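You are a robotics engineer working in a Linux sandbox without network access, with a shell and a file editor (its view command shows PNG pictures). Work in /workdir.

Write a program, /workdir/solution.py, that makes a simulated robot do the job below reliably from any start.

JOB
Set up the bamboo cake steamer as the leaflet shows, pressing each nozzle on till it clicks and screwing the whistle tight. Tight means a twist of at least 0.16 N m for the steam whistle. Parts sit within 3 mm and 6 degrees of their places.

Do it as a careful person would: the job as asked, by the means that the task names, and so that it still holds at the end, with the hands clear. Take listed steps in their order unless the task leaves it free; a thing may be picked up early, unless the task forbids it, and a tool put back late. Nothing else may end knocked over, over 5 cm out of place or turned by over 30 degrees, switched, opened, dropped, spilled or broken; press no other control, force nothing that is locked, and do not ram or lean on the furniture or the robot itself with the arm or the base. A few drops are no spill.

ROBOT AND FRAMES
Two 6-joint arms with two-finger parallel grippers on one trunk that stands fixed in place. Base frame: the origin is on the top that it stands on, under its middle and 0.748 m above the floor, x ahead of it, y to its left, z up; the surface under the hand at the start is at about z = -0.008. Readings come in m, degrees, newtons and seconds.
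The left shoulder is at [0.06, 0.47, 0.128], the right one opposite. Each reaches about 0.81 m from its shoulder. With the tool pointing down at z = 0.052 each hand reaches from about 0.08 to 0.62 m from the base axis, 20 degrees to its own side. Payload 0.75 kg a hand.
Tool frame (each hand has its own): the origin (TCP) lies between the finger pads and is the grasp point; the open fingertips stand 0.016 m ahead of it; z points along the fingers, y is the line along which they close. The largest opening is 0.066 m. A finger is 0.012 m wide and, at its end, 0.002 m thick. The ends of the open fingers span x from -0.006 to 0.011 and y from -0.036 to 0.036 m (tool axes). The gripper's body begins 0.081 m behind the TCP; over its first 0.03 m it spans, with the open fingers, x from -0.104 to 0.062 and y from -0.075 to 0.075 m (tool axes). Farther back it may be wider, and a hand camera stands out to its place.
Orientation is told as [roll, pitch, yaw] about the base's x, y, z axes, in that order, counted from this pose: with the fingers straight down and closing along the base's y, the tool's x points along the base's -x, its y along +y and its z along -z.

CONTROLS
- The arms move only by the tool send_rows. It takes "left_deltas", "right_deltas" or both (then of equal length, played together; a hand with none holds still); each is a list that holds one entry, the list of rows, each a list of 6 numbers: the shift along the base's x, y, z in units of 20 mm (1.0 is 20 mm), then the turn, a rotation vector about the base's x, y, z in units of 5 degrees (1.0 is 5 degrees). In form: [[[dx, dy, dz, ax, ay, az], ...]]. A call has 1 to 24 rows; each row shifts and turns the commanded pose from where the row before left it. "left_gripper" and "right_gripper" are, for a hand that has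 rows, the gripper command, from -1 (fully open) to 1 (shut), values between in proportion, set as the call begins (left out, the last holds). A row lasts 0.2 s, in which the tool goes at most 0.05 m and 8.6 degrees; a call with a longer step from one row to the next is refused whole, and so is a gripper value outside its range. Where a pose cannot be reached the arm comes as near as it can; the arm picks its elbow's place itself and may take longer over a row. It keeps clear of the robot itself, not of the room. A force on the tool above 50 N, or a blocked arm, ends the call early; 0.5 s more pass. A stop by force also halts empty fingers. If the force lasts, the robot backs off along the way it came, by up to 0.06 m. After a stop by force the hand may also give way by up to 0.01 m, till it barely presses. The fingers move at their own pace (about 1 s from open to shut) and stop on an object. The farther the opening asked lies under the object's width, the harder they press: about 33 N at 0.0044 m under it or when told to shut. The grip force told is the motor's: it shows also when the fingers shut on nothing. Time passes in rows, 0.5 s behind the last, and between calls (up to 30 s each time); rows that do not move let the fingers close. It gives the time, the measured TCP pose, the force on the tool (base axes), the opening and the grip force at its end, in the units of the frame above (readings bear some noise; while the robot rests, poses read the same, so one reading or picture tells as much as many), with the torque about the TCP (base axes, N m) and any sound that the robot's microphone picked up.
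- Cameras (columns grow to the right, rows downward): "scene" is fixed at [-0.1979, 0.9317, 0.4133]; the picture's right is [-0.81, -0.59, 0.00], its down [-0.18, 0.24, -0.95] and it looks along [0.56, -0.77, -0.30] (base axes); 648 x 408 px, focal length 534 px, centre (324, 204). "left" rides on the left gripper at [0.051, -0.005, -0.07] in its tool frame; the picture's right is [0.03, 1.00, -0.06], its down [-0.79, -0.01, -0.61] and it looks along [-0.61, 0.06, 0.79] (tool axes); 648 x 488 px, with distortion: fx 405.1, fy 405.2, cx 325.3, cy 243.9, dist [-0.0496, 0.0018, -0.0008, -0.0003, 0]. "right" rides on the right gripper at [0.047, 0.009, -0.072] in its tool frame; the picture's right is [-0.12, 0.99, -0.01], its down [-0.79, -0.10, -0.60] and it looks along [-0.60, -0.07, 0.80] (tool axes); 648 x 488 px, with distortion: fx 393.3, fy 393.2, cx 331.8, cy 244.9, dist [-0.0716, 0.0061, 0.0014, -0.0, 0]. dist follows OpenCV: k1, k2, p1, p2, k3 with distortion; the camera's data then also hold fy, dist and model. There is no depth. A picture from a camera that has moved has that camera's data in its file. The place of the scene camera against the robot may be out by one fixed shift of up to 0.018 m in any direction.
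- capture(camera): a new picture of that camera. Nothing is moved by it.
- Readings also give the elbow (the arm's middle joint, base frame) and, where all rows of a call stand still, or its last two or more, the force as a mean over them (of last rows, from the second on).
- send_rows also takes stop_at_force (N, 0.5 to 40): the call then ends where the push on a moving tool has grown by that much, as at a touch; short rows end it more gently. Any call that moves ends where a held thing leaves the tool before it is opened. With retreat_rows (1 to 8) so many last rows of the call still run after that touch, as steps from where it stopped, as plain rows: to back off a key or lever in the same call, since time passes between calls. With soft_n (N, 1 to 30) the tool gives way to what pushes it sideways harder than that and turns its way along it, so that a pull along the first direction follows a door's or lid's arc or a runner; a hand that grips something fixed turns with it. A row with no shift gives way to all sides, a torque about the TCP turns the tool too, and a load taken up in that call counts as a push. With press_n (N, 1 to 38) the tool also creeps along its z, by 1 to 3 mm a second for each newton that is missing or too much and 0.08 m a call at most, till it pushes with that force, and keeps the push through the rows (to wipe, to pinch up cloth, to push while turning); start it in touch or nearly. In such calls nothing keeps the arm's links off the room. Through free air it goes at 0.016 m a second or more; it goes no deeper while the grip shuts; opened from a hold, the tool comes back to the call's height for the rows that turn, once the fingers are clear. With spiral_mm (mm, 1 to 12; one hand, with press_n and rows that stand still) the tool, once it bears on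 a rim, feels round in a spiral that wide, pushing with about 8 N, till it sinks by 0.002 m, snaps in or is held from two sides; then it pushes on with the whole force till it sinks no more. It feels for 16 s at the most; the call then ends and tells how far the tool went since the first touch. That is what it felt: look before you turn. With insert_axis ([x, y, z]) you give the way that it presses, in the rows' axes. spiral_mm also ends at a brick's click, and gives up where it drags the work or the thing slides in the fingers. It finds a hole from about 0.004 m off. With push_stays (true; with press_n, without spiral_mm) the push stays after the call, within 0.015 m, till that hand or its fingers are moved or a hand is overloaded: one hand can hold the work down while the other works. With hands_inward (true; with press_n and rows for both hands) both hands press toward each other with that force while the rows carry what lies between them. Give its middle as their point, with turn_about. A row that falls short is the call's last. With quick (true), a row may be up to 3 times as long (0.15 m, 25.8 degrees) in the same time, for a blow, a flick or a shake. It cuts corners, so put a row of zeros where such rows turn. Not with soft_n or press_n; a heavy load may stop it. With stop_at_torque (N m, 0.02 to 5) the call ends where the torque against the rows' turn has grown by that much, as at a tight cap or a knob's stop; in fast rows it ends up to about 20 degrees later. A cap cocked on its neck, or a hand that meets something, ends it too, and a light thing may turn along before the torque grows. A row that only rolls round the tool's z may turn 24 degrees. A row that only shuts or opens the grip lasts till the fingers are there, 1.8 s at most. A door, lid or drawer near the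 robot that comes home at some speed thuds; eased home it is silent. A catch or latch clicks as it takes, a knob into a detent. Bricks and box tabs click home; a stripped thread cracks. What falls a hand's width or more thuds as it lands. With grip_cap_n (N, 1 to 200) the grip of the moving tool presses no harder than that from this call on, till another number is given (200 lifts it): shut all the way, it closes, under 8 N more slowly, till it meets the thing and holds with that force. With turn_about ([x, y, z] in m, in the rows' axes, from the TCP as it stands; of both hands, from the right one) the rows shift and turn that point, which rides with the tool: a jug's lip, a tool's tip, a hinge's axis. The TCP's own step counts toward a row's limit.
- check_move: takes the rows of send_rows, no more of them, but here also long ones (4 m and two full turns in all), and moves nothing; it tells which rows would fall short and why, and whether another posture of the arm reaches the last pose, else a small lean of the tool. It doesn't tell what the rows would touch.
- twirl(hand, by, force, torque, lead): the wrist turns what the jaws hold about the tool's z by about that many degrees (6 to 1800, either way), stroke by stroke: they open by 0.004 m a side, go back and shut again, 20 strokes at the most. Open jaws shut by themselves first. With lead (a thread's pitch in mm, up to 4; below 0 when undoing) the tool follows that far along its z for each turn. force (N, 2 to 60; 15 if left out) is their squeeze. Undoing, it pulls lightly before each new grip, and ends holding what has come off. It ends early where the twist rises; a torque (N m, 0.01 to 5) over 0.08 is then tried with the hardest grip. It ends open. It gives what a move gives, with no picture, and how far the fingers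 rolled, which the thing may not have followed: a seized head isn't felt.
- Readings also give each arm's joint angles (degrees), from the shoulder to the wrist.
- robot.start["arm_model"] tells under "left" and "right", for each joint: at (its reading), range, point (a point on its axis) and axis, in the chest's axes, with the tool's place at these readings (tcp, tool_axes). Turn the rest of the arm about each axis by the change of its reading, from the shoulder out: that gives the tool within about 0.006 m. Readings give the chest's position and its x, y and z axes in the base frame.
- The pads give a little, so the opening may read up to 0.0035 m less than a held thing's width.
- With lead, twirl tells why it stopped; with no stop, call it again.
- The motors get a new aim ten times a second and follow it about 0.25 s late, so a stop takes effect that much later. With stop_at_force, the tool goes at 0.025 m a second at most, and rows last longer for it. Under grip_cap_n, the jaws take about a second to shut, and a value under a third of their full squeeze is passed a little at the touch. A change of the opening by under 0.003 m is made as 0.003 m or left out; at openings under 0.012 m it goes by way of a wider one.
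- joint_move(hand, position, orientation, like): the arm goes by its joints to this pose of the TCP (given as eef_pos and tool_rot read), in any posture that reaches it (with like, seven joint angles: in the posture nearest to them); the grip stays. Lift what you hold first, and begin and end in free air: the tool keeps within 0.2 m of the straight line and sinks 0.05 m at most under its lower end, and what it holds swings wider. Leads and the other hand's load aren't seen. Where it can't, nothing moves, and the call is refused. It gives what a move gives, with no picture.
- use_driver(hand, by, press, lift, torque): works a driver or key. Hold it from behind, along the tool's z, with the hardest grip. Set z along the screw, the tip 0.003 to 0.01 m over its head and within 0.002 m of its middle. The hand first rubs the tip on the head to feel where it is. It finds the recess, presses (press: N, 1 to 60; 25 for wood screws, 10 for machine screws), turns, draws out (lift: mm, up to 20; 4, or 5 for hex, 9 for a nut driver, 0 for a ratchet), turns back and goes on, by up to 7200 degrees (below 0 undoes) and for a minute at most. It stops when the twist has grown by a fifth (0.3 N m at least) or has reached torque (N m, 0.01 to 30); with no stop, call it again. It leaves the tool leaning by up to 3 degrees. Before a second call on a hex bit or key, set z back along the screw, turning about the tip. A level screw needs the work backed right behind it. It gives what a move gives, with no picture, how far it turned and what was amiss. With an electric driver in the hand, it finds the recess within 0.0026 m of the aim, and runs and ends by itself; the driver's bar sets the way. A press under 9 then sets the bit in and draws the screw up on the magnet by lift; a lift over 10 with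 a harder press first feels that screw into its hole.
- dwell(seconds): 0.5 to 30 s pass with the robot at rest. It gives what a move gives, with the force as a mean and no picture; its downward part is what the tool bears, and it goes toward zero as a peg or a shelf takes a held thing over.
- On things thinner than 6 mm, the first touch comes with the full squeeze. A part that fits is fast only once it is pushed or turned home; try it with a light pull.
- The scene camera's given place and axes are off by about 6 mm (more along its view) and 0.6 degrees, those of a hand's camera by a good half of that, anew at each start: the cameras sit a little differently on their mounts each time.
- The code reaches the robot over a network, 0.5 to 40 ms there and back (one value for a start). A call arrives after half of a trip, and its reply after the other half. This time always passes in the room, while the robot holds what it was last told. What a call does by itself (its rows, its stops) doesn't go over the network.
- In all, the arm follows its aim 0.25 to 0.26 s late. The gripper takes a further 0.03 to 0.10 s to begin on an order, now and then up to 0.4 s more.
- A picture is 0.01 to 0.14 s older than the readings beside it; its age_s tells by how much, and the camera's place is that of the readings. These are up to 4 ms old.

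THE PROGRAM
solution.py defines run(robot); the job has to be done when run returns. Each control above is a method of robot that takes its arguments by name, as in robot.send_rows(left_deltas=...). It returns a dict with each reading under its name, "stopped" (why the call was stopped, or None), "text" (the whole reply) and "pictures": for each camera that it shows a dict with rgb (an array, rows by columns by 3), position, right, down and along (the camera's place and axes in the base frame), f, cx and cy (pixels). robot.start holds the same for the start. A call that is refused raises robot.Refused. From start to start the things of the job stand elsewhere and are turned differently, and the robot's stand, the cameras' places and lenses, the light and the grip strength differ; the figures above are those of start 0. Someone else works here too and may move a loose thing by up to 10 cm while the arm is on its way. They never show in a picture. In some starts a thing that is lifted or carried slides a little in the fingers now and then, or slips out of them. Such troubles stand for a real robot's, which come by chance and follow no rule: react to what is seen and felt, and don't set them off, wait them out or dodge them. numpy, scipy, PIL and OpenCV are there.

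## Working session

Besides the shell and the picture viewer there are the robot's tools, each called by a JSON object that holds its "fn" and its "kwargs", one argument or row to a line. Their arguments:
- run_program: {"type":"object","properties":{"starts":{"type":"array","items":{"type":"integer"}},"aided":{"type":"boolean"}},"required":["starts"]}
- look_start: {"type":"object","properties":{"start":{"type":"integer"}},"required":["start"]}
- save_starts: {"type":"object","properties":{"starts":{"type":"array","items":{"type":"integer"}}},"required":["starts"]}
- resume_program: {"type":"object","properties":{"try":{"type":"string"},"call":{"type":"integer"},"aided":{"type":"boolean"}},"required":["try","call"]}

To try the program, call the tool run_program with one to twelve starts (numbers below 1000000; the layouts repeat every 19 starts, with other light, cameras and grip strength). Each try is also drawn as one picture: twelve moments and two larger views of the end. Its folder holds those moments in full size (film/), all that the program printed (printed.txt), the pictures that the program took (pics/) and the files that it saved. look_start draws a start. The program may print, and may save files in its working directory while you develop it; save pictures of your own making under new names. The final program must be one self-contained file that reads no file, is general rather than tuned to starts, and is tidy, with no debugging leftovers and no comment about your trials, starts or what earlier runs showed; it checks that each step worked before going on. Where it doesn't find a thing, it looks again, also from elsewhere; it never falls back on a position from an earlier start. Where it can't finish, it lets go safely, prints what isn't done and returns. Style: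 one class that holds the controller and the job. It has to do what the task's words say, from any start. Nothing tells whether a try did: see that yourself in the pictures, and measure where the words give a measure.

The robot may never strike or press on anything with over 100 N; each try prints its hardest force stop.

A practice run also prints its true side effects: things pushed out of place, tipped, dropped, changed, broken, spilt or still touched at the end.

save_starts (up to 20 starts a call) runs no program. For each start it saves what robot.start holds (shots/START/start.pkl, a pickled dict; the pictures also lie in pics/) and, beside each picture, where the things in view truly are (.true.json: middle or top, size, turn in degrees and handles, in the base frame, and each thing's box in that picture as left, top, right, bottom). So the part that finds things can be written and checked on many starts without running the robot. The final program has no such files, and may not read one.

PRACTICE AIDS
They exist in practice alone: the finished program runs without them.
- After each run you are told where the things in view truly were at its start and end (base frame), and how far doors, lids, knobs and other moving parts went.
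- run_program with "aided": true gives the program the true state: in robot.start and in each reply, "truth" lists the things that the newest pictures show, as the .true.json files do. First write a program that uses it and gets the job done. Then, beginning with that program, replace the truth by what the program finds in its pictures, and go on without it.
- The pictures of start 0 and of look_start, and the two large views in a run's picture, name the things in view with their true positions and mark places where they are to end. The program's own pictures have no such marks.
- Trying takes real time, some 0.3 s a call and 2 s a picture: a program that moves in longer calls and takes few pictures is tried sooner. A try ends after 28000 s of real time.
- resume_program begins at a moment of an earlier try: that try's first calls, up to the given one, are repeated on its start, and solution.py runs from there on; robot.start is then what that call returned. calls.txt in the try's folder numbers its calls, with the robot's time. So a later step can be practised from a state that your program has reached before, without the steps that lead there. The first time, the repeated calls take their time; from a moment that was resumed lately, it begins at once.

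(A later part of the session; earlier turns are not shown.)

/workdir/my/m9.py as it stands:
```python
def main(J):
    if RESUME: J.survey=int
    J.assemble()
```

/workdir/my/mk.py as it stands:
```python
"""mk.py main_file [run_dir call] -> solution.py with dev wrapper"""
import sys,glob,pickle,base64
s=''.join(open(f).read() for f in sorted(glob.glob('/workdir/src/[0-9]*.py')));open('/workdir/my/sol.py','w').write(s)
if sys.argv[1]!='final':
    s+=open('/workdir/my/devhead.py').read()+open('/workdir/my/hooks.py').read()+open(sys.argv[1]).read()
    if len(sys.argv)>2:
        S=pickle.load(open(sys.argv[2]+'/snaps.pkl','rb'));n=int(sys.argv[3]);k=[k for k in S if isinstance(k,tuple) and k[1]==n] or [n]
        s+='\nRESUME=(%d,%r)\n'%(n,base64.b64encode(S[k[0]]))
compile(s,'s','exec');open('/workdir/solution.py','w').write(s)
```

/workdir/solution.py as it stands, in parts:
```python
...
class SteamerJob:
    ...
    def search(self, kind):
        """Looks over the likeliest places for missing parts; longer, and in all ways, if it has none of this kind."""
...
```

```bash
cd /workdir; head -c 29000 src/7_job.py
```

```text
    def vantage(self, target, distance, hands=HANDS):
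        """A hand and a pose from which its camera looks steeply down on the target, ahead of the fingers."""
        axes = pointing(np.arange(0, 360, 30)[:, None] * DEG, np.arange(-30, 50, 15) * DEG).reshape(-1, 3, 3)
        ray = about(Y, -24 * DEG) @ UP
        choices = []
        for hand in hands:
            poses = frame(target, axes) @ frame(-self.mount[hand][:3, 3] - distance * ray)
            joints = self.joints_for(hand, poses)
            fine = (joint_room(joints) > 2 * DEG) & (self.clearance(hand, joints, FULL_OPENING) > 0.02)
            sight = target - (axes @ ray)[:, None] * np.linspace(0.05, distance, 12)[:, None]
            costs = (axes @ ray)[:, 2] + np.any(self.free_space(sight) < 0, 1) + self.random.uniform(0, 0.15, len(axes))
            costs += 0.2 * norm((joints - self.joints(hand)) * JOINT_WEIGHT, axis=1)
            choices += [(cost, hand, pose) for cost, pose in zip(costs[fine], poses[fine])]
        return cheapest(choices)[1:] if choices else (None, None)

    # ------------------------------------------------------------------ searching

    def look(self, hand, rests=USUAL_RESTS, further=lambda view: []):
        """Takes a picture and notes all that it shows; further may find more parts in it."""
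        view = self.prepare(self.take_picture(hand))
        drift = np.arange(ARM_STATE[hand].start, ARM_STATE[hand].start + 6)
        self.spread[drift, drift] += (0.04 * DEG) ** 2
        view.load_seen = self.held[hand] and self.note_load(view, self.held[hand])
        view.boiler_seen = self.note_boiler(view)
        rests = {kind: rests[kind] for kind in rests if self.lacking(kind)}
        view.parts = self.note_surroundings(view, rests, further(view))
        self.note_table(view)
        return view

    def look_for(self, hand, part):
        """Looks at a part from where the hand is; returns it as it is now, unless it has moved or turned much."""
        pose = self.pose_of(part)
        self.loosen(part, 4 * MM)
        for seen in self.look(hand, further=lambda view: self.spot_again(view, part)).parts:
            if seen.kind == part.kind and alike(part.kind, self.pose_of(seen), pose, 0.02, 20 * DEG):
                return seen
        self.forget(part)
        self.miss(pose[:3, 3])
        raise Setback("the %s isn't where it was" % part.kind)

    def look_at(self, target, distance, **how):
        """Looks at a place with whichever hand sees it best; gives nothing if neither can."""
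        hand, pose = self.vantage(target, distance)
        if hand is None:
            return None
        self.park(HANDS[hand == "left"])
        self.travel(hand, pose, opening=None if self.held[hand] else FULL_OPENING)
        return self.look(hand, **how)

    def find_boiler_again(self):
        """Looks for the boiler round the place where it stood."""
        old = self.pose_of(self.boiler)
        ends = [old[:3, 3] + along * old[:3, 0] for along in (0.08, -0.08)]
        views = [view for view in (self.look_at(end, 0.28) for end in ends) if view]
        steps = np.arange(-0.132, 0.133, 4 * MM)
        shifts = np.array(list(product(steps, steps, [0])))
        guesses = []
        for view in views:
            view.field = edge_field(view, 3.5)
        for turned in old @ frame(axes=about(Z, np.arange(-36, 37, 2) * DEG)):
            scores = np.zeros(len(shifts))
            for view in views:
                poses = self.to_view(view, shifted(turned, shifts))
                points, tangents = np.array(boiler_edges(self.stacks, inv(self.to_view(view, turned))[:3, 3]))[:, ::3]
                scores += np.prod(edge_agreement(view, carry(poses, points), tangents @ poses[0, :3, :3].T), 0)
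            guesses.append((-scores.max(), shifted(turned, shifts[scores.argmax()])))
        self.boiler = self.new_thing("boiler", cheapest(guesses)[1], 0.0, BOILER[2])
        if not sum(self.note_boiler(view) for view in views):
            self.boiler = self.new_thing("boiler", old, 0.0, BOILER[2])
            raise Setback("the boiler can't be made out")

    def search(self, kind):
        """Looks over the likeliest places for missing parts; longer, and in all ways, if it has none of this kind."""
        def further(view):
            fits = self.spot_on_boiler(view, kind) if kind in missing and self.dropped and view.boiler_seen else []
            if doubtful:
                fits += self.spot_again(view, doubtful)
            elif count >= 12:
                view = self.without(self.table_only(view), [(part.kind, self.pose_of(part)) for part in self.parts()])
                fits += self.spot_stray(view, kind, self.floor(view, 0, target, 0.12), stands_out=True)
            return fits

        places = np.insert(CELLS, 2, self.table + 0.01, -1)
        on_boiler = np.all(abs(carry(inv(self.pose_of(self.boiler)), places)) < BOILER * self.scale, -1)
        possible = (self.from_edge(places) > 0) & (self.free_space(places) > 5 * MM) | on_boiler & self.dropped
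        places[on_boiler] += BOILER[2] * UP
        for count in range(24):
            missing = {other: RESTS[other] for other in ORDER if len(self.parts(other)) < len(self.lacking(other))}
            doubtful = next((part for part in self.loose if part.kind in missing and part.credit <= SURE), None)
            chances = cv2.GaussianBlur(self.unseen * possible, (0, 0), 0.04 / CELL) * possible
            if not missing or self.parts(kind) and (count >= 6 or chances.max() < 0.5 and not doubtful):
                return
            target = self.pose_of(doubtful)[:3, 3] if doubtful else places.reshape(-1, 3)[chances.argmax()]
            view = self.look_at(target, 0.2 if doubtful else self.random.uniform(0.24, 0.34),
                                rests={**USUAL_RESTS, **missing}, further=further)
            self.unseen[norm(places - target, axis=-1) < 0.08] *= 0.4
            if doubtful and doubtful.credit <= SURE:
                self.forget(doubtful)
            for station in self.lacking(kind) if view and kind == "strainer" and self.dropped else []:
                if self.height_in_place(view, kind, station) is not None:
                    self.stacks[station].append(kind)
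                    raise Setback("a strainer has fallen into its place")
        if not self.parts(kind):
            raise Setback("no %s is to be seen" % kind)

    # ------------------------------------------------------------------ handling

    def note_load(self, view, load):
        """Measures how the part sits in the fingers; tells whether it was seen there."""
        tool = self.tool(view.hand, view.joints)

        def grasp(slip):
            return nudged(frame(PAD), slip) @ frame(-PAD) @ load.grasp

        slips = np.array(list(product(np.arange(-12, 12.1, 1.5) * MM, [0], np.arange(-9, 21.1, 1.5) * MM,
                                      [0], np.arange(-24, 25, 4) * DEG, [0])))
        poses = self.to_view(view, tool @ grasp(slips))
        field, view.field = view.field, edge_field(view, 3.5)
        scores = likeness(view, load.kind, poses[:, :3, 3], poses[:, :3, 2])
        best = np.argmax(scores - 2 * norm(slips[:, :3], axis=1) - 0.2 * abs(slips[:, 4]))
        freedom = freedoms(self.to_view(view, tool), [2 * MM, 0.7 * MM, 2 * MM], [0.7, 3, 0.7])
        kept, slid = (fit_part(view, load.kind, pose, freedom)
                      for pose in (self.to_view(view, tool @ load.grasp), poses[best]))
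        fit = slid if slid.merit > kept.merit + 0.1 else kept
        view.field = field
        hide(view, carry(fit.pose, 1.08 * skin_of(load.kind)))
        if fit.merit < 0.35:
            return False
        equations = condensed(fit, 0.03, 2 * DEG)
        twist, slope = slopes(lambda slip: twist_between(fit.pose, self.to_view(view, tool @ grasp(slip))), np.zeros(6))
        doubt = np.array([MM, 0.5 * MM, MM, 0.5 * DEG, 2 * DEG, 0.5 * DEG])
        if norm(np.cross(twist[:3], unit(fit.pose[:3, 3]))) > 1.5 * MM or norm(twist[3:]) > 6 * DEG:
            doubt[::2] *= 6
        rows = np.vstack([equations[:, :6] @ slope, np.diag(1 / doubt)])
        load.grasp = grasp(np.linalg.lstsq(rows, np.r_[equations @ np.r_[-twist, 1], np.zeros(6)], rcond=None)[0])
        return True

    def park(self, hand):
        pose = self.survey_pose(hand, *PARKED)
        if norm(self.tool(hand)[:3, 3] - pose[:3, 3]) > 0.05:
            self.travel(hand, pose)

    def pick(self, part, leg):
        """Looks at the part from close by, takes it and lifts it."""
        hand, hold, planned = leg.hand, leg.hold, self.pose_of(part)
        self.park(HANDS[hand == "left"])
        self.travel(hand, leg.pick @ STAND_OFF[1], opening=max(hold.opening, 0.05))
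        part = self.look_for(hand, part)
        pose = brought_to(planned, same_way_round(part.kind, self.pose_of(part), planned)) @ inv(planned) @ leg.pick
        if self.clearance(hand, self.joints_for(hand, pose[None]), hold.opening, part)[0] < -2 * MM:
            raise Setback("something stands too close to the %s" % part.kind)
        self.glide(hand, pose @ STAND_OFF[0], opening=hold.opening)
        self.glide(hand, pose @ frame(-7 * MM * UP))
        self.settle(hand, pose, 1.8 * MM)
        self.set_grip(hand, 0)
        if not -4.5 * MM < self.opening(hand) - hold.width < 2 * MM:
            self.withdraw(hand, hold.opening)
            self.look_for(hand, part)
            raise Setback("the fingers missed the %s" % part.kind)
        self.forget(part)
        hold.grasp = shifted(hold.grasp, (inv(self.tool(hand)) @ pose @ hold.grasp - hold.grasp)[:3, 3] * [1, 0, 1])
        self.held[hand] = hold
        self.glide(hand, shifted(self.tool(hand), LIFT * UP))

    def bring(self, hand, place, **how):
        """Carries the held part to over a place and looks at both; does so anew if the part has turned in the grip."""
        for _ in range(3):
            costs, tools = self.reach(hand, place, [self.held[hand]], **how)
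            if not np.isfinite(costs[0]):
                break
            self.travel(hand, shifted(tools[0], LIFT * UP))
            self.glide(hand, shifted(tools[0], 22 * MM * UP), rest=1)
            view = self.look(hand)
            planned, needed = self.joints_for(hand, np.array([tools[0], self.holding_pose(hand, place)]))
            if joint_room(needed) > min(joint_room(planned) - 6 * DEG, 15 * DEG):
                return view
        raise Setback("the %s can't be put there as it is held" % self.held[hand].kind)

    def holding_pose(self, hand, place):
        """The tool pose that has the held part at this place."""
        return brought_to(self.tool(hand) @ self.held[hand].grasp, place) @ inv(self.held[hand].grasp)

    def lower(self, hand, pose, beyond=7 * MM):
        """Lowers the hand till it touches, or to so far beyond a pose; returns its height over that pose."""
        start = goal = height = self.off(hand, pose)[2]
        touch = TOUCH + np.clip(self.push(hand), 0, 1.5)
        while goal > -beyond:
            stride = np.clip(3 * (start - height - 5 * MM), 6 * MM, 15 * MM)
            goal = max(min(goal - 2 * MM, max(height - stride, 0)), -beyond)
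            self.glide(hand, shifted(pose, goal * UP))
            height = self.off(hand, pose)[2]
            if self.push(hand) > touch:
                self.bear(hand, 4)
                break
        return height

    def put_down(self, hand, place, lean):
        """Sets the held part on the table and returns it as a loose part."""
        hold = self.held[hand]
        self.bring(hand, place)
        if self.free_space(place[None, :3, 3])[0] < 0.03:
            raise Setback("something has come to where the %s was to be set down" % hold.kind)
        pose = self.holding_pose(hand, place)
        self.glide(hand, shifted(pose, 7 * MM * UP))
        self.lower(hand, pose)
        self.withdraw(hand, hold.opening)
        lean = min((rest * DEG for rest in RESTS[hold.kind]), key=lambda rest: abs(rest - lean))
        self.loose.append(self.new_thing(hold.kind, place, lean, resting_height(hold.kind, lean)))
        return self.look_for(hand, self.loose[-1])

    def free_hand(self, hand):
        """Sets whatever the hand holds on a free place of the table, upright if it can."""
        hold, here = self.held[hand], self.tool(hand)[:3, 3]
        choices = [(self.reach(hand, place, [hold])[0][0] + 5 * lean + 3 * norm(place[:3, 3] - here), place, lean)
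                   for place, lean in self.resting_places(hold.kind, WAYS_DOWN[hold.kind])]
        if not choices:
            raise Setback("there is no room to set the %s down" % hold.kind)
        self.put_down(hand, *cheapest(choices)[1:])

    # ------------------------------------------------------------------ fitting

    def press(self, hand):
        """Pushes down harder and harder till the part clicks, and then on, to lay it flat; tells whether it did."""
        start, since_click = self.tool(hand), 0
        for force in [*range(15, HARDEST_PUSH, 7), *[HARDEST_PUSH] * 5]:
            since_click += self.clicked()
            if since_click > 3 or since_click > 1 and self.push(hand) > 24:
                break
            try:
                self.bear(hand, min(33 if since_click else force, self.push(hand) + 14),
                          self.off(hand, start) * [-0.5, -0.5, 0])
            except Setback:
                if not self.clicked():
                    raise
                return True
        self.relax(hand)
        return self.clicked()

    def clicked(self):
        """Whether the part has been heard to click home, and not to pop off since."""
        return any(word in self.sounds.split("pop")[-1] for word in ("snap", "click"))

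    def fit(self, hand, station):
        """Puts the held part in its place at a station."""
        hold, kind = self.held[hand], self.held[hand].kind
        for _ in range(3):
            entry = ENTRY[kind] * self.scale
            view = self.bring(hand, shifted(self.seat(kind, station), entry * UP), skip=self.stacks[station],
                              easy_tilt=EASY_TILT[kind])
            self.sounds = ""
            if not view.load_seen:
                raise Setback("the %s can't be made out in the fingers" % kind)
            if not view.boiler_seen:
                self.find_boiler_again()
            elif self.insert(hand, station) and (kind != "nozzle" or self.press(hand)):
                break
            else:
                self.glide(hand, shifted(self.tool(hand), (entry + 5 * MM) * UP))
        else:
            raise Setback("the %s doesn't go home" % kind)
        self.stacks[station].append(kind)
        self.withdraw(hand, hold.width + 5 * MM if kind == "strainer" else hold.opening)
        self.inspect(station, self.look(hand))

    def insert(self, hand, station):
        """Lowers the held part toward its seat; tells whether it found its way in."""
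        kind = self.held[hand].kind
        pose, end = self.holding_pose(hand, self.seat(kind, station)), STOP_SHORT.get(kind, 0) * self.scale
        if kind == "strainer":      # the fingers can't open inside the tube
            rim = self.seat("tube", station)[2, 3] + HEIGHT["tube"] / 2 * self.scale
            end = rim + 2 * MM - carry(pose, PAD)[0, 2]
        depth, pose = ENTRY[kind] * self.scale - end, shifted(pose, end * UP)
        self.glide(hand, shifted(pose, (depth + 9 * MM) * UP))
        self.settle(hand, shifted(pose, (depth + 3 * MM) * UP), MM)
        self.loosen(self.boiler, 0.7 * MM)
        for size in (0, 1, 1.4, 1.8):
            if size:
                self.feel_round(hand, size)
            if norm(self.off(hand, pose)[:2]) > 3 * MM:
                break
            if self.lower(hand, pose, 0 if kind == "strainer" else 7 * MM) < min(depth / 2, 8 * MM):
                return True
        return self.clicked()

    def stroke(self, hand, pose, opening):
        """Tool poses, 5 degrees apart, as far as the hand can turn clockwise round the stud through this pose."""
        axis = self.seat("whistle", STUD)
        arc = axis @ frame(axes=about(Z, np.arange(120, -121, -5) * DEG)) @ inv(axis) @ pose
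        joints, middle = self.joints_for(hand, arc), len(arc) // 2
        room, gap = joint_room(joints), self.clearance(hand, joints, opening, self.stacks[STUD])
        barred = np.flatnonzero((room < min(room[middle] / 2, 12 * DEG)) | (gap < 5 * MM))
        return arc[barred[barred < middle].max(initial=-1) + 1:barred[barred > middle].min(initial=len(arc))]

    def turn_whistle(self, hand, arc, hold):
        """Grips the whistle, turns it along an arc and lets go; returns the twist, if that stopped it."""
        self.settle(hand, arc[0], 1.2 * MM)
        if abs(self.off(hand, arc[0])[2]) > 4 * MM:
            raise Setback("the hand doesn't come to rest at the whistle")
        self.set_grip(hand, 0)
        if abs(self.opening(hand) + MM - hold.width) > 3 * MM:
            raise Setback("the fingers missed the whistle")
        step, twists, stopped = 0, [0], False
        while step < len(arc) - 1 and not stopped:
            step = min(step + (1 if max(twists[-2:]) > 0.1 else 2), len(arc) - 1)
            height = max(self.off(hand, arc[step])[2] - 0.4 * MM * (self.push(hand) < 3), -4 * MM)
            self.glide(hand, shifted(arc[step], height * UP))
            twists.append(-self.read_pose(hand)[:3, 2] @ self.reading[hand + "_torque"])
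            stopped = twists[-1] > 1.5 * TIGHT or np.sum(np.array(twists) > TIGHT) >= 4
        self.set_grip(hand, hold.width + 9 * MM)
        if not stopped:
            self.move(hand, self.joints_for(hand, arc[:0:-1][1::3]))
        return max(twists) if stopped else None

    def tighten(self):
        """Screws down the whistle that sits on the stud, stroke by stroke, till it is tight."""
        grasps = [grasp for grasp in self.grasps("whistle") if grasp.for_fitting]
        place, stack = self.seat("whistle", STUD), self.stacks[STUD]
        choices = [(cost, hand, tool) for hand in HANDS
                   for cost, tool in zip(*self.reach(hand, shifted(place, 2 * MM * UP), grasps, stack, 12))]
        cost, hand, pose = cheapest(choices)
        if not np.isfinite(cost):
            raise Setback("no hand gets at the whistle")
        self.park(HANDS[hand == "left"])
        self.travel(hand, pose @ STAND_OFF[1], opening=0.05)
        if not self.look(hand).boiler_seen:
            self.find_boiler_again()
            raise Setback("the boiler isn't where it was")
        pose = self.seat("whistle", STUD) @ inv(place) @ pose
        arc = self.stroke(hand, pose, grasps[0].opening)
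        if len(arc) < 8:
            raise Setback("there is no room to turn the whistle")
        self.glide(hand, pose @ frame(-0.055 * UP), pose @ frame(-7 * MM * UP), opening=grasps[0].opening)
        if self.setbacks:       # it may be cocked on its thread
            self.turn_whistle(hand, arc[7::-1], grasps[0])
        for turned in range(0, 2500, 5 * len(arc) - 5):
            twist = self.turn_whistle(hand, arc, grasps[0])
            if twist:
                break
        self.withdraw(hand, grasps[0].opening)
        self.loosen(self.boiler, MM)
        height = self.inspect(STUD, self.look(hand))
        if not twist or turned < 500 and height > 2.2 * MM:
            raise Setback("the whistle doesn't screw down")
        print("the whistle is tightened to %.2f N m" % twist)
        self.tight = True

    def height_in_place(self, view, kind, station):
        """How far over its seat the picture shows a part, if it shows it sitting right."""
        highest = 8 * MM if kind == "whistle" else 3.5 * MM
        kind = kind.replace("strainer", "knob")
        seat = self.to_view(view, self.seat(kind, station))
        if kind == "knob" and -unit(seat[:3, 3]) @ view.up > np.cos(4 * DEG):
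            return None     # from straight above, the stub in an empty tube looks the same
        fit = fit_part(view, kind, seat, freedoms(seat, [2 * MM] * 3, [3, 3, 0]))
        error = twist_between(self.seat(kind, station), self.from_view(view, fit.pose))
        straight_on = norm(error[:2]) < 2.8 * MM and norm(error[3:5]) < 5 * DEG
        return error[2] if fit.merit > 0.4 and straight_on and -3.5 * MM < error[2] < highest else None

    def inspect(self, station, view):
        """Makes sure that a station's last part sits right, if need be from other sides; returns how high."""
        kind = self.stacks[station][-1]
        top = self.seat(kind, station)[:3, 3] + HEIGHT[kind] / 2 * UP
        for distance in (0.15, 0.18, 0.21, None):
            height = self.height_in_place(view, kind, station)
            if height is not None:
                return height
            view = distance and self.look_at(top, distance) or view
        self.stacks[station].pop()
        askew = self.note_parts(view, self.spot_on_boiler(view, kind))
        if not askew and self.height_in_place(view, self.stacks[station][-1], station) is None:
            self.stacks[station].append(kind)
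            print("the %s covers its seat, but can't be made out well" % kind)
            return np.inf
        self.dropped = True
        self.miss(top)
        raise Setback("the %s doesn't sit right" % kind)

    def supply(self, kind):
        """Fetches a part of this kind and fits it: one that lies on the boiler first, else the outermost."""
        self.search(kind)
        stations = sorted(self.lacking(kind), key=lambda station: self.seat(kind, station)[1, 3])
        parts = sorted(self.parts(kind)[:len(stations)], key=lambda part: self.pose_of(part)[1, 3])
        end = 0 if self.pose_of(parts[0])[1, 3] < 0 else -1
        part, station = parts[end], stations[end]
        for stray in self.parts(kind):
            if stray.height > BOILER[2]:
                part, place = stray, self.pose_of(stray)
                station = min(stations, key=lambda station: norm((self.seat(kind, station) - place)[:2, 3]))
        for _ in range(6):
            leg = self.plan(part, station)
            self.pick(part, leg)
            if not leg.by_way_of:
                return self.fit(leg.hand, station)
            part = self.put_down(leg.hand, leg.by_way_of.place, leg.by_way_of.lean)
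        raise Setback("the %s can't be brought to its place" % kind)

    def advance(self):
        """Does the leaflet's next step; tells when a last look at each station has shown all done."""
        kind = next((kind for kind in ORDER if self.lacking(kind)), None)
        if kind != "whistle" and not self.tight:
            return self.tighten()
        if kind:
            return self.supply(kind)
        for station in range(STUD):
            view = self.look_at(self.seat("lid", station)[:3, 3], 0.18)
            if view:
                self.inspect(station, view)
        return True

    def recover(self):
        """After a setback: gets the hands into free air and empties them."""
        def gap(hand):
            return self.clearance(hand, self.joints(hand)[None], self.opening(hand), load=self.held[hand])[0]

        for hand in HANDS:
            if not self.held[hand] and gap(hand) < 0.01:
                self.withdraw(hand, self.opening(hand) + 8 * MM)
            for _ in range(6):
                if self.held[hand] and gap(hand) < 0.01:
                    self.glide(hand, shifted(self.tool(hand), 0.015 * UP))
        for hand in HANDS:
            if self.held[hand]:
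                self.free_hand(hand)

    def persist(self, step, *arguments):
        """Does a step, trying again after setbacks."""
        for self.setbacks in range(MOST_TRIES):
            try:
                if self.setbacks:
                    self.recover()
                return step(*arguments)
            except Setback as setback:
                if self.setbacks == MOST_TRIES - 1:
                    raise
                print("trying again:", setback)

    def assemble(self):
        try:
            self.persist(self.survey)
            if not any(self.persist(self.advance) for _ in range(30)):
                raise Setback("parts keep coming off")
            print("the steamer is set up")
        except Setback as setback:
            undone = ["fitting %d x %s" % (len(self.lacking(kind)), kind) for kind in ORDER if self.lacking(kind)]
            print("giving up, as %s. Not done: %s" % (setback, ", ".join(undone + ["tightening"] * (not self.tight))))
        try:
            self.persist(self.stand_back)
        except Setback as setback:
            print("the hands can't be put away, as", setback)
            self.let_go()

    def let_go(self):
        """As a last resort, lowers what a hand still holds on to whatever is under it."""
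        for hand, hold in self.held.items():
            if hold:
                with suppress(Setback):
                    self.lower(hand, shifted(self.tool(hand), (self.table + 0.03 - self.tool(hand)[2, 3]) * UP))
                with suppress(Setback):
                    self.withdraw(hand, hold.opening)

    def stand_back(self):
        self.recover()
        for hand in HANDS:
            self.park(hand)


def run(robot):
    SteamerJob(robot).assemble()
```

```bash
cd /workdir; tail -c +29001 src/7_job.py
```

```text
(no output)
```

```bash
cd /workdir; python my/mk.py final; wc solution.py; awk 'length>120{print FILENAME": "FNR": "length}' solution.py; python -m pyflakes solution.py 2>&1 | head; python -m pycodestyle --max-line-length=120 solution.py 2>&1 | head; python - <<'E'
import ast,re
s=open('solution.py').read()
t=ast.parse(s)
names=set()
for n in ast.walk(t):
    if isinstance(n,(ast.FunctionDef,ast.ClassDef)): names.add(n.name)
for n in t.body:
    if isinstance(n,ast.Assign):
        for x in ast.walk(n.targets[0]):
            if isinstance(x,ast.Name): names.add(x.id)
    if isinstance(n,(ast.Import,ast.ImportFrom)):
        for a in n.names: names.add(a.asname or a.name)
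for k in sorted(names):
    if len(re.findall(r'\b'+k+r'\b',s))<2: print('unused',k)
print([l for l in s.splitlines() if re.search(r'open\(|pickle|truth|imwrite|DEBUG|TODO',l)])
E
sed -n 290,325p solution.py
```

```text
  1861  12548 102195 solution.py
python3.13: No module named pyflakes
python3.13: No module named pycodestyle
unused __init__
unused run
[]
        if normal[0] * eye[0] > abs(grazing) and corner[0] + after[0] > 0:
            count = int(norm(after - corner) * np.cos(elevation * DEG) / step + 0.6)
            for angle in np.arccos(grazing / (normal[0] * eye[0])) * np.array([-1, 1]):
                edges.append(straight(revolved(corner, angle), revolved(after, angle), count))
        if colour:
            count = np.arange(int(np.pi * (corner[0] + after[0]) * norm(after - corner) / (2.5 * MM) ** 2) + 4)
            spots = revolved((corner + np.outer(0.2 + 0.6 * count / len(count), after - corner)).T, count * 2.4)
            outward = revolved(normal, count * 2.4)
            facing = outward @ towards[:, 0] > 0.1 + 0.9 * (count * 0.755 % 1)
            faces.setdefault(colour, []).extend(np.stack([spots, outward], 1)[facing & in_sight(spots)])
    points, tangents = joined(edges)
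    seen = in_sight(points)
    around = revolved((1, 0), np.arange(12) * 30 * DEG)[:, :2] @ towards[:, 1:].T
    skin = skin_of(kind)
    most = 20 if kind in POLISHED else 12
    groups = [(colour, *np.stack(spots[::len(spots) // most + 1], 1))
              for colour, spots in faces.items() if len(spots) > 3]
    groups.append((MATERIAL[kind], skin[np.argmax(around @ skin.T, 1)] + 4 * MM * around, around))
    return Record(points=points[seen], tangents=tangents[seen], groups=groups)


def rounded_distance(distance):
    return 1.3 ** round(np.log(distance) / np.log(1.3))


def round_edges(kind, eye):
    """Edge points and tangents of a round part for an eye, all in the part's frame."""
    elevation = 2 * round(np.arcsin(eye[2] / norm(eye)) / DEG / 2)
    look, turn = appearance(kind, elevation, rounded_distance(norm(eye))), about(Z, heading(eye))
    return look.points @ turn.T, look.tangents @ turn.T


def boiler_edges(stacks, eye):
    """The rim of the boiler's top and the outermost thing at each station."""
    corners = BOILER * [[1, 1, 0], [1, -1, 0], [-1, -1, 0], [-1, 1, 0]]
    spacing = max(eye[2] / 60, 2 * MM)
```

View /workdir/runs/041_start370/film.png

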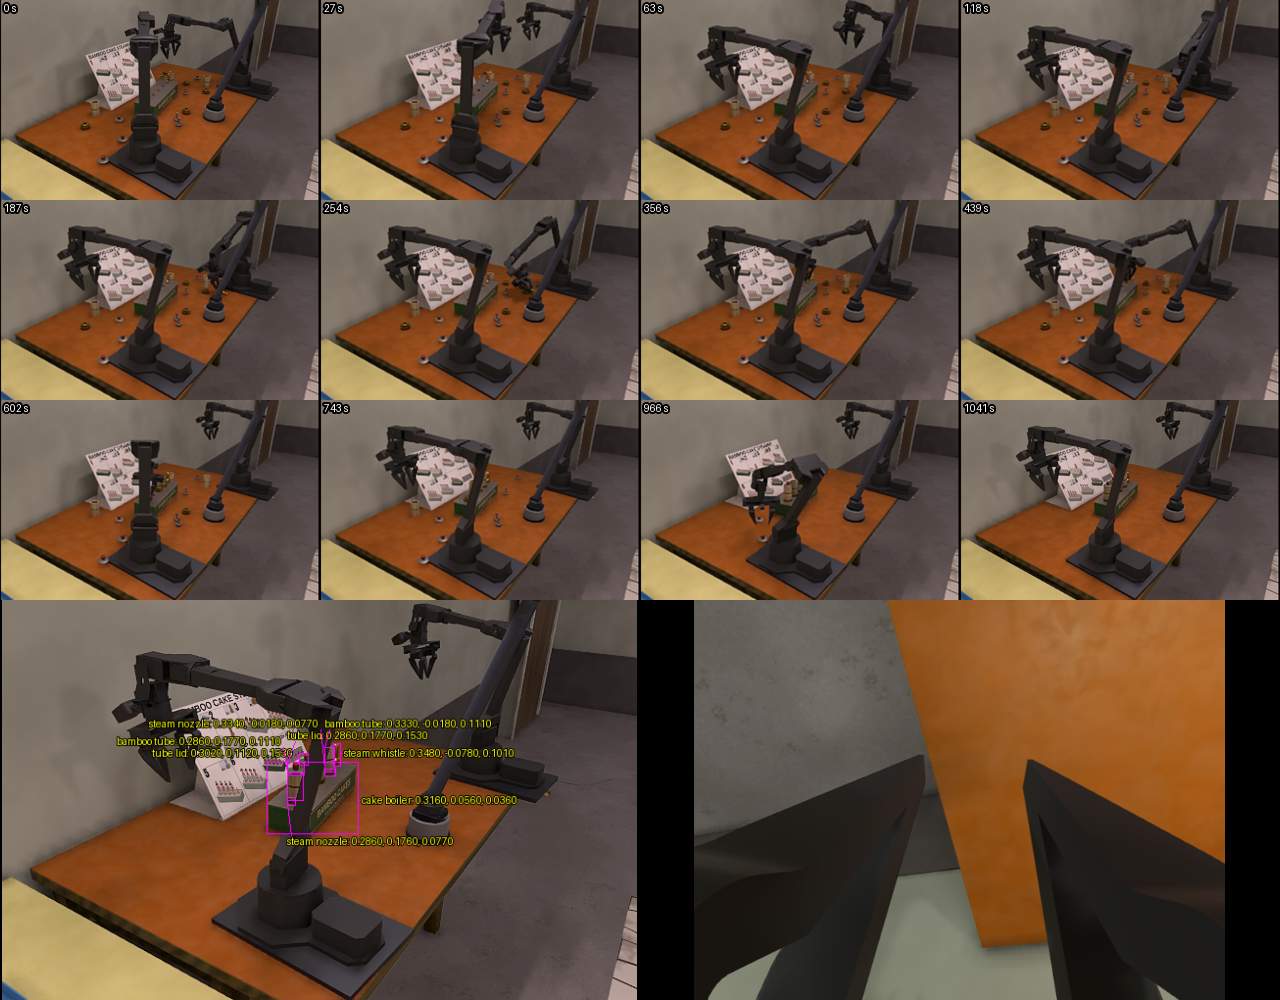

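```bash
cd /workdir; python my/mk.py my/m9.py
```

```text
(no output)
```

{"fn": "run_program", "kwargs": {
  "starts": [367,376,334,375,331,343],
  "aided": true
}}

```text
start 367: the program ran to its end; ended at 1013 s after 699 calls; force stops 0; side effects: none; picture: runs/042_start367/film.png
truly, at the start (base frame, m): cake boiler middle [0.361, 0.022, 0.036], turned -104.0 degrees; bamboo tube middle [0.485, 0.395, 0.025], turned -147.0 degrees; tube strainer middle [0.209, 0.243, 0.013], turned 141.0 degrees; tube lid middle [0.491, -0.292, 0.005], turned 174.0 degrees; bamboo tube middle [0.394, 0.297, 0.025], turned 12.0 degrees; tube strainer middle [0.604, 0.258, 0.013], turned -104.0 degrees; tube lid middle [0.457, -0.15, 0.005], turned 16.0 degrees; bamboo tube middle [0.64, 0.329, 0.025], turned 74.0 degrees; tube strainer middle [0.267, 0.119, 0.013], turned -39.0 degrees; tube lid middle [0.17, -0.348, 0.005], turned 171.0 degrees; bamboo tube middle [0.4, -0.383, 0.025], turned 9.0 degrees; tube strainer middle [0.152, -0.09, 0.013], turned 79.0 degrees; tube lid middle [0.179, -0.249, 0.005], turned 35.0 degrees; steam nozzle middle [0.165, 0.086, 0.002], turned -129.0 degrees; steam nozzle middle [0.502, 0.285, 0.002], turned -143.0 degrees; steam nozzle middle [0.243, -0.033, 0.002], turned -90.0 degrees
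truly, at the end (base frame, m): cake boiler middle [0.361, 0.022, 0.036], turned -105.0 degrees; bamboo tube middle [0.392, 0.143, 0.112], turned 179.0 degrees; tube lid middle [0.358, 0.014, 0.153], turned -151.0 degrees; bamboo tube middle [0.358, 0.014, 0.112], turned -17.0 degrees; tube lid middle [0.391, 0.143, 0.153], turned 90.0 degrees; bamboo tube middle [0.375, 0.078, 0.112], turned 33.0 degrees; tube lid middle [0.342, -0.05, 0.153], turned -89.0 degrees; bamboo tube middle [0.342, -0.05, 0.112], turned 51.0 degrees; tube lid middle [0.375, 0.077, 0.153], turned 79.0 degrees; steam nozzle middle [0.376, 0.078, 0.077], turned -110.0 degrees; steam nozzle middle [0.392, 0.142, 0.077], turned -167.0 degrees; steam nozzle middle [0.359, 0.014, 0.077], turned -142.0 degrees; steam nozzle middle [0.342, -0.051, 0.077], turned 174.0 degrees; steam whistle middle [0.326, -0.11, 0.101], turned -24.0 degrees
trying again: the whistle slipped out of the fingers
the whistle is tightened to 0.79 N m
the steamer is set up
calls 699 MB 231 cpu 136

start 376: the program ran to its end; ended at 952 s after 677 calls; force stops 0; side effects: none; picture: runs/042_start376/film.png
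truly, at the start (base frame, m): cake boiler middle [0.238, 0.068, 0.041], turned -12.0 degrees; bamboo tube middle [0.417, 0.375, 0.031], turned -86.0 degrees; tube lid middle [0.683, -0.094, 0.011], turned 96.0 degrees; bamboo tube middle [0.352, -0.171, 0.031], turned 170.0 degrees; tube strainer middle [0.392, -0.094, 0.019], turned -169.0 degrees; bamboo tube middle [0.258, 0.397, 0.031], turned -86.0 degrees; tube strainer middle [0.427, 0.532, 0.019], turned -155.0 degrees; tube lid middle [0.25, 0.565, 0.011], turned 66.0 degrees; bamboo tube middle [0.327, 0.45, 0.031], turned -157.0 degrees; tube strainer middle [0.58, -0.299, 0.019], turned 180.0 degrees; tube lid middle [0.348, 0.292, 0.011], turned -107.0 degrees; steam nozzle middle [0.41, -0.221, 0.009], turned 65.0 degrees; steam nozzle middle [0.248, 0.241, 0.009], turned -43.0 degrees; steam nozzle middle [0.298, -0.071, 0.009], turned -27.0 degrees; steam nozzle middle [0.31, -0.401, 0.009], turned 134.0 degrees; steam whistle middle [0.56, -0.139, 0.009], turned -34.0 degrees
truly, at the end (base frame, m): cake boiler middle [0.238, 0.068, 0.041], turned -12.0 degrees; bamboo tube middle [0.247, 0.066, 0.114], turned -94.0 degrees; tube lid middle [0.309, 0.053, 0.154], turned 99.0 degrees; bamboo tube middle [0.309, 0.053, 0.114], turned -171.0 degrees; tube lid middle [0.184, 0.078, 0.154], turned -164.0 degrees; bamboo tube middle [0.183, 0.079, 0.114], turned -136.0 degrees; tube lid middle [0.12, 0.092, 0.154], turned -46.0 degrees; bamboo tube middle [0.121, 0.092, 0.114], turned 126.0 degrees; tube lid middle [0.247, 0.066, 0.154], turned -141.0 degrees; steam nozzle middle [0.246, 0.066, 0.081], turned 139.0 degrees; steam nozzle middle [0.121, 0.093, 0.081], turned -71.0 degrees; steam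 nozzle middle [0.183, 0.079, 0.081], turned -2.0 degrees; steam nozzle middle [0.309, 0.053, 0.081], turned 171.0 degrees; steam whistle middle [0.367, 0.04, 0.104], turned 133.0 degrees
the whistle is tightened to 0.50 N m
trying again: the lid isn't where it was
the steamer is set up
calls 677 MB 231 cpu 125

start 334: the program ran to its end; ended at 964 s after 687 calls; force stops 0; side effects: none; picture: runs/042_start334/film.png
truly, at the start (base frame, m): cake boiler middle [0.331, 0.066, 0.035], turned -112.0 degrees; bamboo tube middle [0.111, 0.157, 0.025], turned -3.0 degrees; tube strainer middle [0.19, -0.148, 0.013], turned -155.0 degrees; tube lid middle [0.26, 0.173, 0.006], turned 137.0 degrees; bamboo tube middle [0.427, -0.004, 0.025], turned 2.0 degrees; tube strainer middle [0.437, -0.277, 0.013], turned 145.0 degrees; tube lid middle [0.329, 0.521, 0.006], turned 104.0 degrees; bamboo tube middle [0.574, 0.328, 0.025], turned 64.0 degrees; tube strainer middle [0.26, -0.144, 0.013], turned -104.0 degrees; bamboo tube middle [0.485, 0.43, 0.025], turned -154.0 degrees; tube strainer middle [0.365, 0.319, 0.013], turned 62.0 degrees; tube lid middle [0.358, -0.124, 0.006], turned -97.0 degrees; steam nozzle middle [0.167, 0.054, 0.003], turned -168.0 degrees; steam nozzle middle [0.469, 0.328, 0.003], turned 132.0 degrees; steam nozzle middle [0.204, -0.264, 0.003], turned -147.0 degrees; steam nozzle middle [0.277, 0.362, 0.003], turned 2.0 degrees
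truly, at the end (base frame, m): cake boiler middle [0.331, 0.066, 0.035], turned -112.0 degrees; bamboo tube middle [0.329, 0.058, 0.106], turned 15.0 degrees; tube lid middle [0.352, 0.116, 0.145], turned -80.0 degrees; bamboo tube middle [0.305, 0.0, 0.106], turned 12.0 degrees; tube lid middle [0.376, 0.174, 0.145], turned 54.0 degrees; bamboo tube middle [0.352, 0.116, 0.106], turned 24.0 degrees; tube lid middle [0.305, 0.0, 0.145], turned 132.0 degrees; bamboo tube middle [0.375, 0.174, 0.106], turned 170.0 degrees; tube lid middle [0.329, 0.059, 0.145], turned -119.0 degrees; steam nozzle middle [0.328, 0.058, 0.074], turned -146.0 degrees; steam nozzle middle [0.351, 0.116, 0.074], turned 110.0 degrees; steam nozzle middle [0.305, 0.0, 0.074], turned -133.0 degrees; steam nozzle middle [0.374, 0.175, 0.074], turned -9.0 degrees; steam whistle middle [0.283, -0.054, 0.097], turned -20.0 degrees
the whistle is tightened to 0.42 N m
the steamer is set up
calls 687 MB 246 cpu 121

start 375: the program ran to its end; ended at 968 s after 668 calls; force stops 0; side effects: none; picture: runs/042_start375/film.png
truly, at the start (base frame, m): cake boiler middle [0.184, 0.156, 0.034], turned 11.0 degrees; bamboo tube middle [0.313, -0.382, 0.024], turned 112.0 degrees; tube strainer middle [0.127, -0.082, 0.011], turned 52.0 degrees; tube lid middle [0.266, 0.575, 0.004], turned -127.0 degrees; bamboo tube middle [0.43, 0.479, 0.024], turned -175.0 degrees; tube strainer middle [-0.009, -0.327, 0.011], turned 161.0 degrees; tube lid middle [0.201, -0.412, 0.004], turned -164.0 degrees; bamboo tube middle [0.378, 0.376, 0.024], turned 63.0 degrees; tube strainer middle [0.371, -0.305, 0.011], turned -107.0 degrees; tube lid middle [0.125, -0.217, 0.004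], turned 7.0 degrees; bamboo tube middle [0.324, 0.453, 0.024], turned 2.0 degrees; tube lid middle [0.246, -0.072, 0.004], turned -116.0 degrees; steam nozzle middle [-0.087, -0.055, 0.002], turned 54.0 degrees; steam nozzle middle [0.267, 0.409, 0.002], turned -165.0 degrees; steam nozzle middle [0.328, 0.3, 0.002], turned 67.0 degrees; steam whistle middle [0.241, -0.023, 0.002], turned 14.0 degrees
truly, at the end (base frame, m): cake boiler middle [0.184, 0.155, 0.034], turned 11.0 degrees; bamboo tube middle [0.067, 0.133, 0.107], turned -162.0 degrees; tube lid middle [0.256, 0.168, 0.147], turned 152.0 degrees; bamboo tube middle [0.256, 0.168, 0.107], turned 128.0 degrees; tube lid middle [0.067, 0.133, 0.147], turned 126.0 degrees; bamboo tube middle [0.13, 0.145, 0.107], turned 29.0 degrees; tube lid middle [0.131, 0.145, 0.147], turned 71.0 degrees; bamboo tube middle [0.194, 0.157, 0.107], turned -53.0 degrees; tube lid middle [0.194, 0.157, 0.147], turned -111.0 degrees; steam nozzle middle [0.193, 0.157, 0.074], turned -74.0 degrees; steam nozzle middle [0.066, 0.133, 0.074], turned -170.0 degrees; steam nozzle middle [0.256, 0.169, 0.074], turned 157.0 degrees; steam nozzle middle [0.13, 0.145, 0.074], turned 53.0 degrees; steam whistle middle [0.314, 0.18, 0.097], turned 17.0 degrees
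the whistle is tightened to 0.53 N m
the steamer is set up
calls 668 MB 234 cpu 127

start 331: the program ran to its end; ended at 882 s after 629 calls; force stops 0; side effects: none; picture: runs/042_start331/film.png
truly, at the start (base frame, m): cake boiler middle [0.394, 0.003, 0.039], turned -89.0 degrees; bamboo tube middle [0.36, 0.238, 0.027], turned 29.0 degrees; tube strainer middle [0.155, 0.104, 0.014], turned -103.0 degrees; tube lid middle [0.509, -0.212, 0.006], turned -142.0 degrees; bamboo tube middle [0.566, 0.527, 0.027], turned 40.0 degrees; tube strainer middle [0.056, -0.09, 0.014], turned 112.0 degrees; tube lid middle [0.358, 0.419, 0.006], turned 25.0 degrees; bamboo tube middle [0.462, 0.394, 0.027], turned 115.0 degrees; tube lid middle [0.22, 0.035, 0.006], turned 116.0 degrees; bamboo tube middle [0.429, 0.284, 0.027], turned -83.0 degrees; tube strainer middle [0.198, -0.332, 0.014], turned 179.0 degrees; tube lid middle [0.286, -0.313, 0.006], turned -31.0 degrees; steam nozzle middle [0.663, 0.333, 0.004], turned -108.0 degrees; steam nozzle middle [0.166, -0.075, 0.004], turned -85.0 degrees; steam nozzle middle [0.593, 0.38, 0.004], turned 3.0 degrees; steam nozzle middle [0.566, -0.345, 0.004], turned -46.0 degrees
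truly, at the end (base frame, m): cake boiler middle [0.394, 0.003, 0.039], turned -89.0 degrees; bamboo tube middle [0.396, -0.074, 0.117], turned -25.0 degrees; tube lid middle [0.395, -0.004, 0.16], turned -176.0 degrees; bamboo tube middle [0.394, 0.132, 0.117], turned -14.0 degrees; tube lid middle [0.393, 0.132, 0.16], turned -10.0 degrees; bamboo tube middle [0.394, 0.064, 0.117], turned 77.0 degrees; tube lid middle [0.394, 0.064, 0.16], turned 137.0 degrees; bamboo tube middle [0.395, -0.005, 0.117], turned -111.0 degrees; tube lid middle [0.396, -0.074, 0.16], turned -21.0 degrees; steam nozzle middle [0.394, 0.063, 0.081], turned -149.0 degrees; steam nozzle middle [0.395, -0.006, 0.081], turned -109.0 degrees; steam nozzle middle [0.393, 0.132, 0.081], turned -14.0 degrees; steam nozzle middle [0.396, -0.075, 0.081], turned -51.0 degrees; steam whistle middle [0.396, -0.139, 0.106], turned 86.0 degrees
the whistle is tightened to 0.46 N m
trying again: the nozzle isn't where it was
the steamer is set up
calls 629 MB 229 cpu 98

start 343: the program ran to its end; ended at 898 s after 651 calls; force stops 0; side effects: none; picture: runs/042_start343/film.png
truly, at the start (base frame, m): cake boiler middle [0.395, -0.026, 0.044], turned -93.0 degrees; bamboo tube middle [0.637, 0.284, 0.033], turned 55.0 degrees; tube strainer middle [0.283, -0.217, 0.019], turned 63.0 degrees; tube lid middle [0.325, 0.225, 0.011], turned 46.0 degrees; bamboo tube middle [0.264, 0.309, 0.033], turned 157.0 degrees; tube strainer middle [0.151, 0.072, 0.019], turned -143.0 degrees; bamboo tube middle [0.339, -0.353, 0.033], turned -107.0 degrees; tube strainer middle [0.454, 0.457, 0.019], turned -155.0 degrees; tube lid middle [0.284, 0.043, 0.011], turned 28.0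 degrees; bamboo tube middle [0.268, -0.343, 0.033], turned 106.0 degrees; tube strainer middle [0.55, -0.338, 0.019], turned -65.0 degrees; tube lid middle [0.196, 0.004, 0.011], turned -125.0 degrees; steam nozzle middle [0.23, -0.094, 0.008], turned -73.0 degrees; steam nozzle middle [0.162, -0.218, 0.008], turned -56.0 degrees; steam nozzle middle [0.438, -0.353, 0.008], turned -43.0 degrees; steam nozzle middle [0.324, -0.578, 0.008], turned -18.0 degrees
truly, at the end (base frame, m): cake boiler middle [0.396, -0.026, 0.044], turned -93.0 degrees; bamboo tube middle [0.399, 0.035, 0.125], turned 32.0 degrees; tube lid middle [0.403, 0.107, 0.17], turned 31.0 degrees; bamboo tube middle [0.402, 0.107, 0.125], turned 147.0 degrees; tube lid middle [0.391, -0.107, 0.17], turned -72.0 degrees; bamboo tube middle [0.391, -0.108, 0.125], turned -81.0 degrees; tube lid middle [0.4, 0.034, 0.17], turned 19.0 degrees; bamboo tube middle [0.395, -0.037, 0.125], turned 130.0 degrees; tube lid middle [0.394, -0.037, 0.17], turned -140.0 degrees; steam nozzle middle [0.403, 0.107, 0.088], turned -45.0 degrees; steam nozzle middle [0.399, 0.036, 0.088], turned -43.0 degrees; steam nozzle middle [0.395, -0.036, 0.088], turned -6.0 degrees; steam nozzle middle [0.391, -0.107, 0.088], turned 53.0 degrees; steam whistle middle [0.388, -0.173, 0.114], turned -38.0 degrees
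the whistle is tightened to 0.40 N m
trying again: the tube isn't where it was
the steamer is set up
calls 651 MB 236 cpu 98
```

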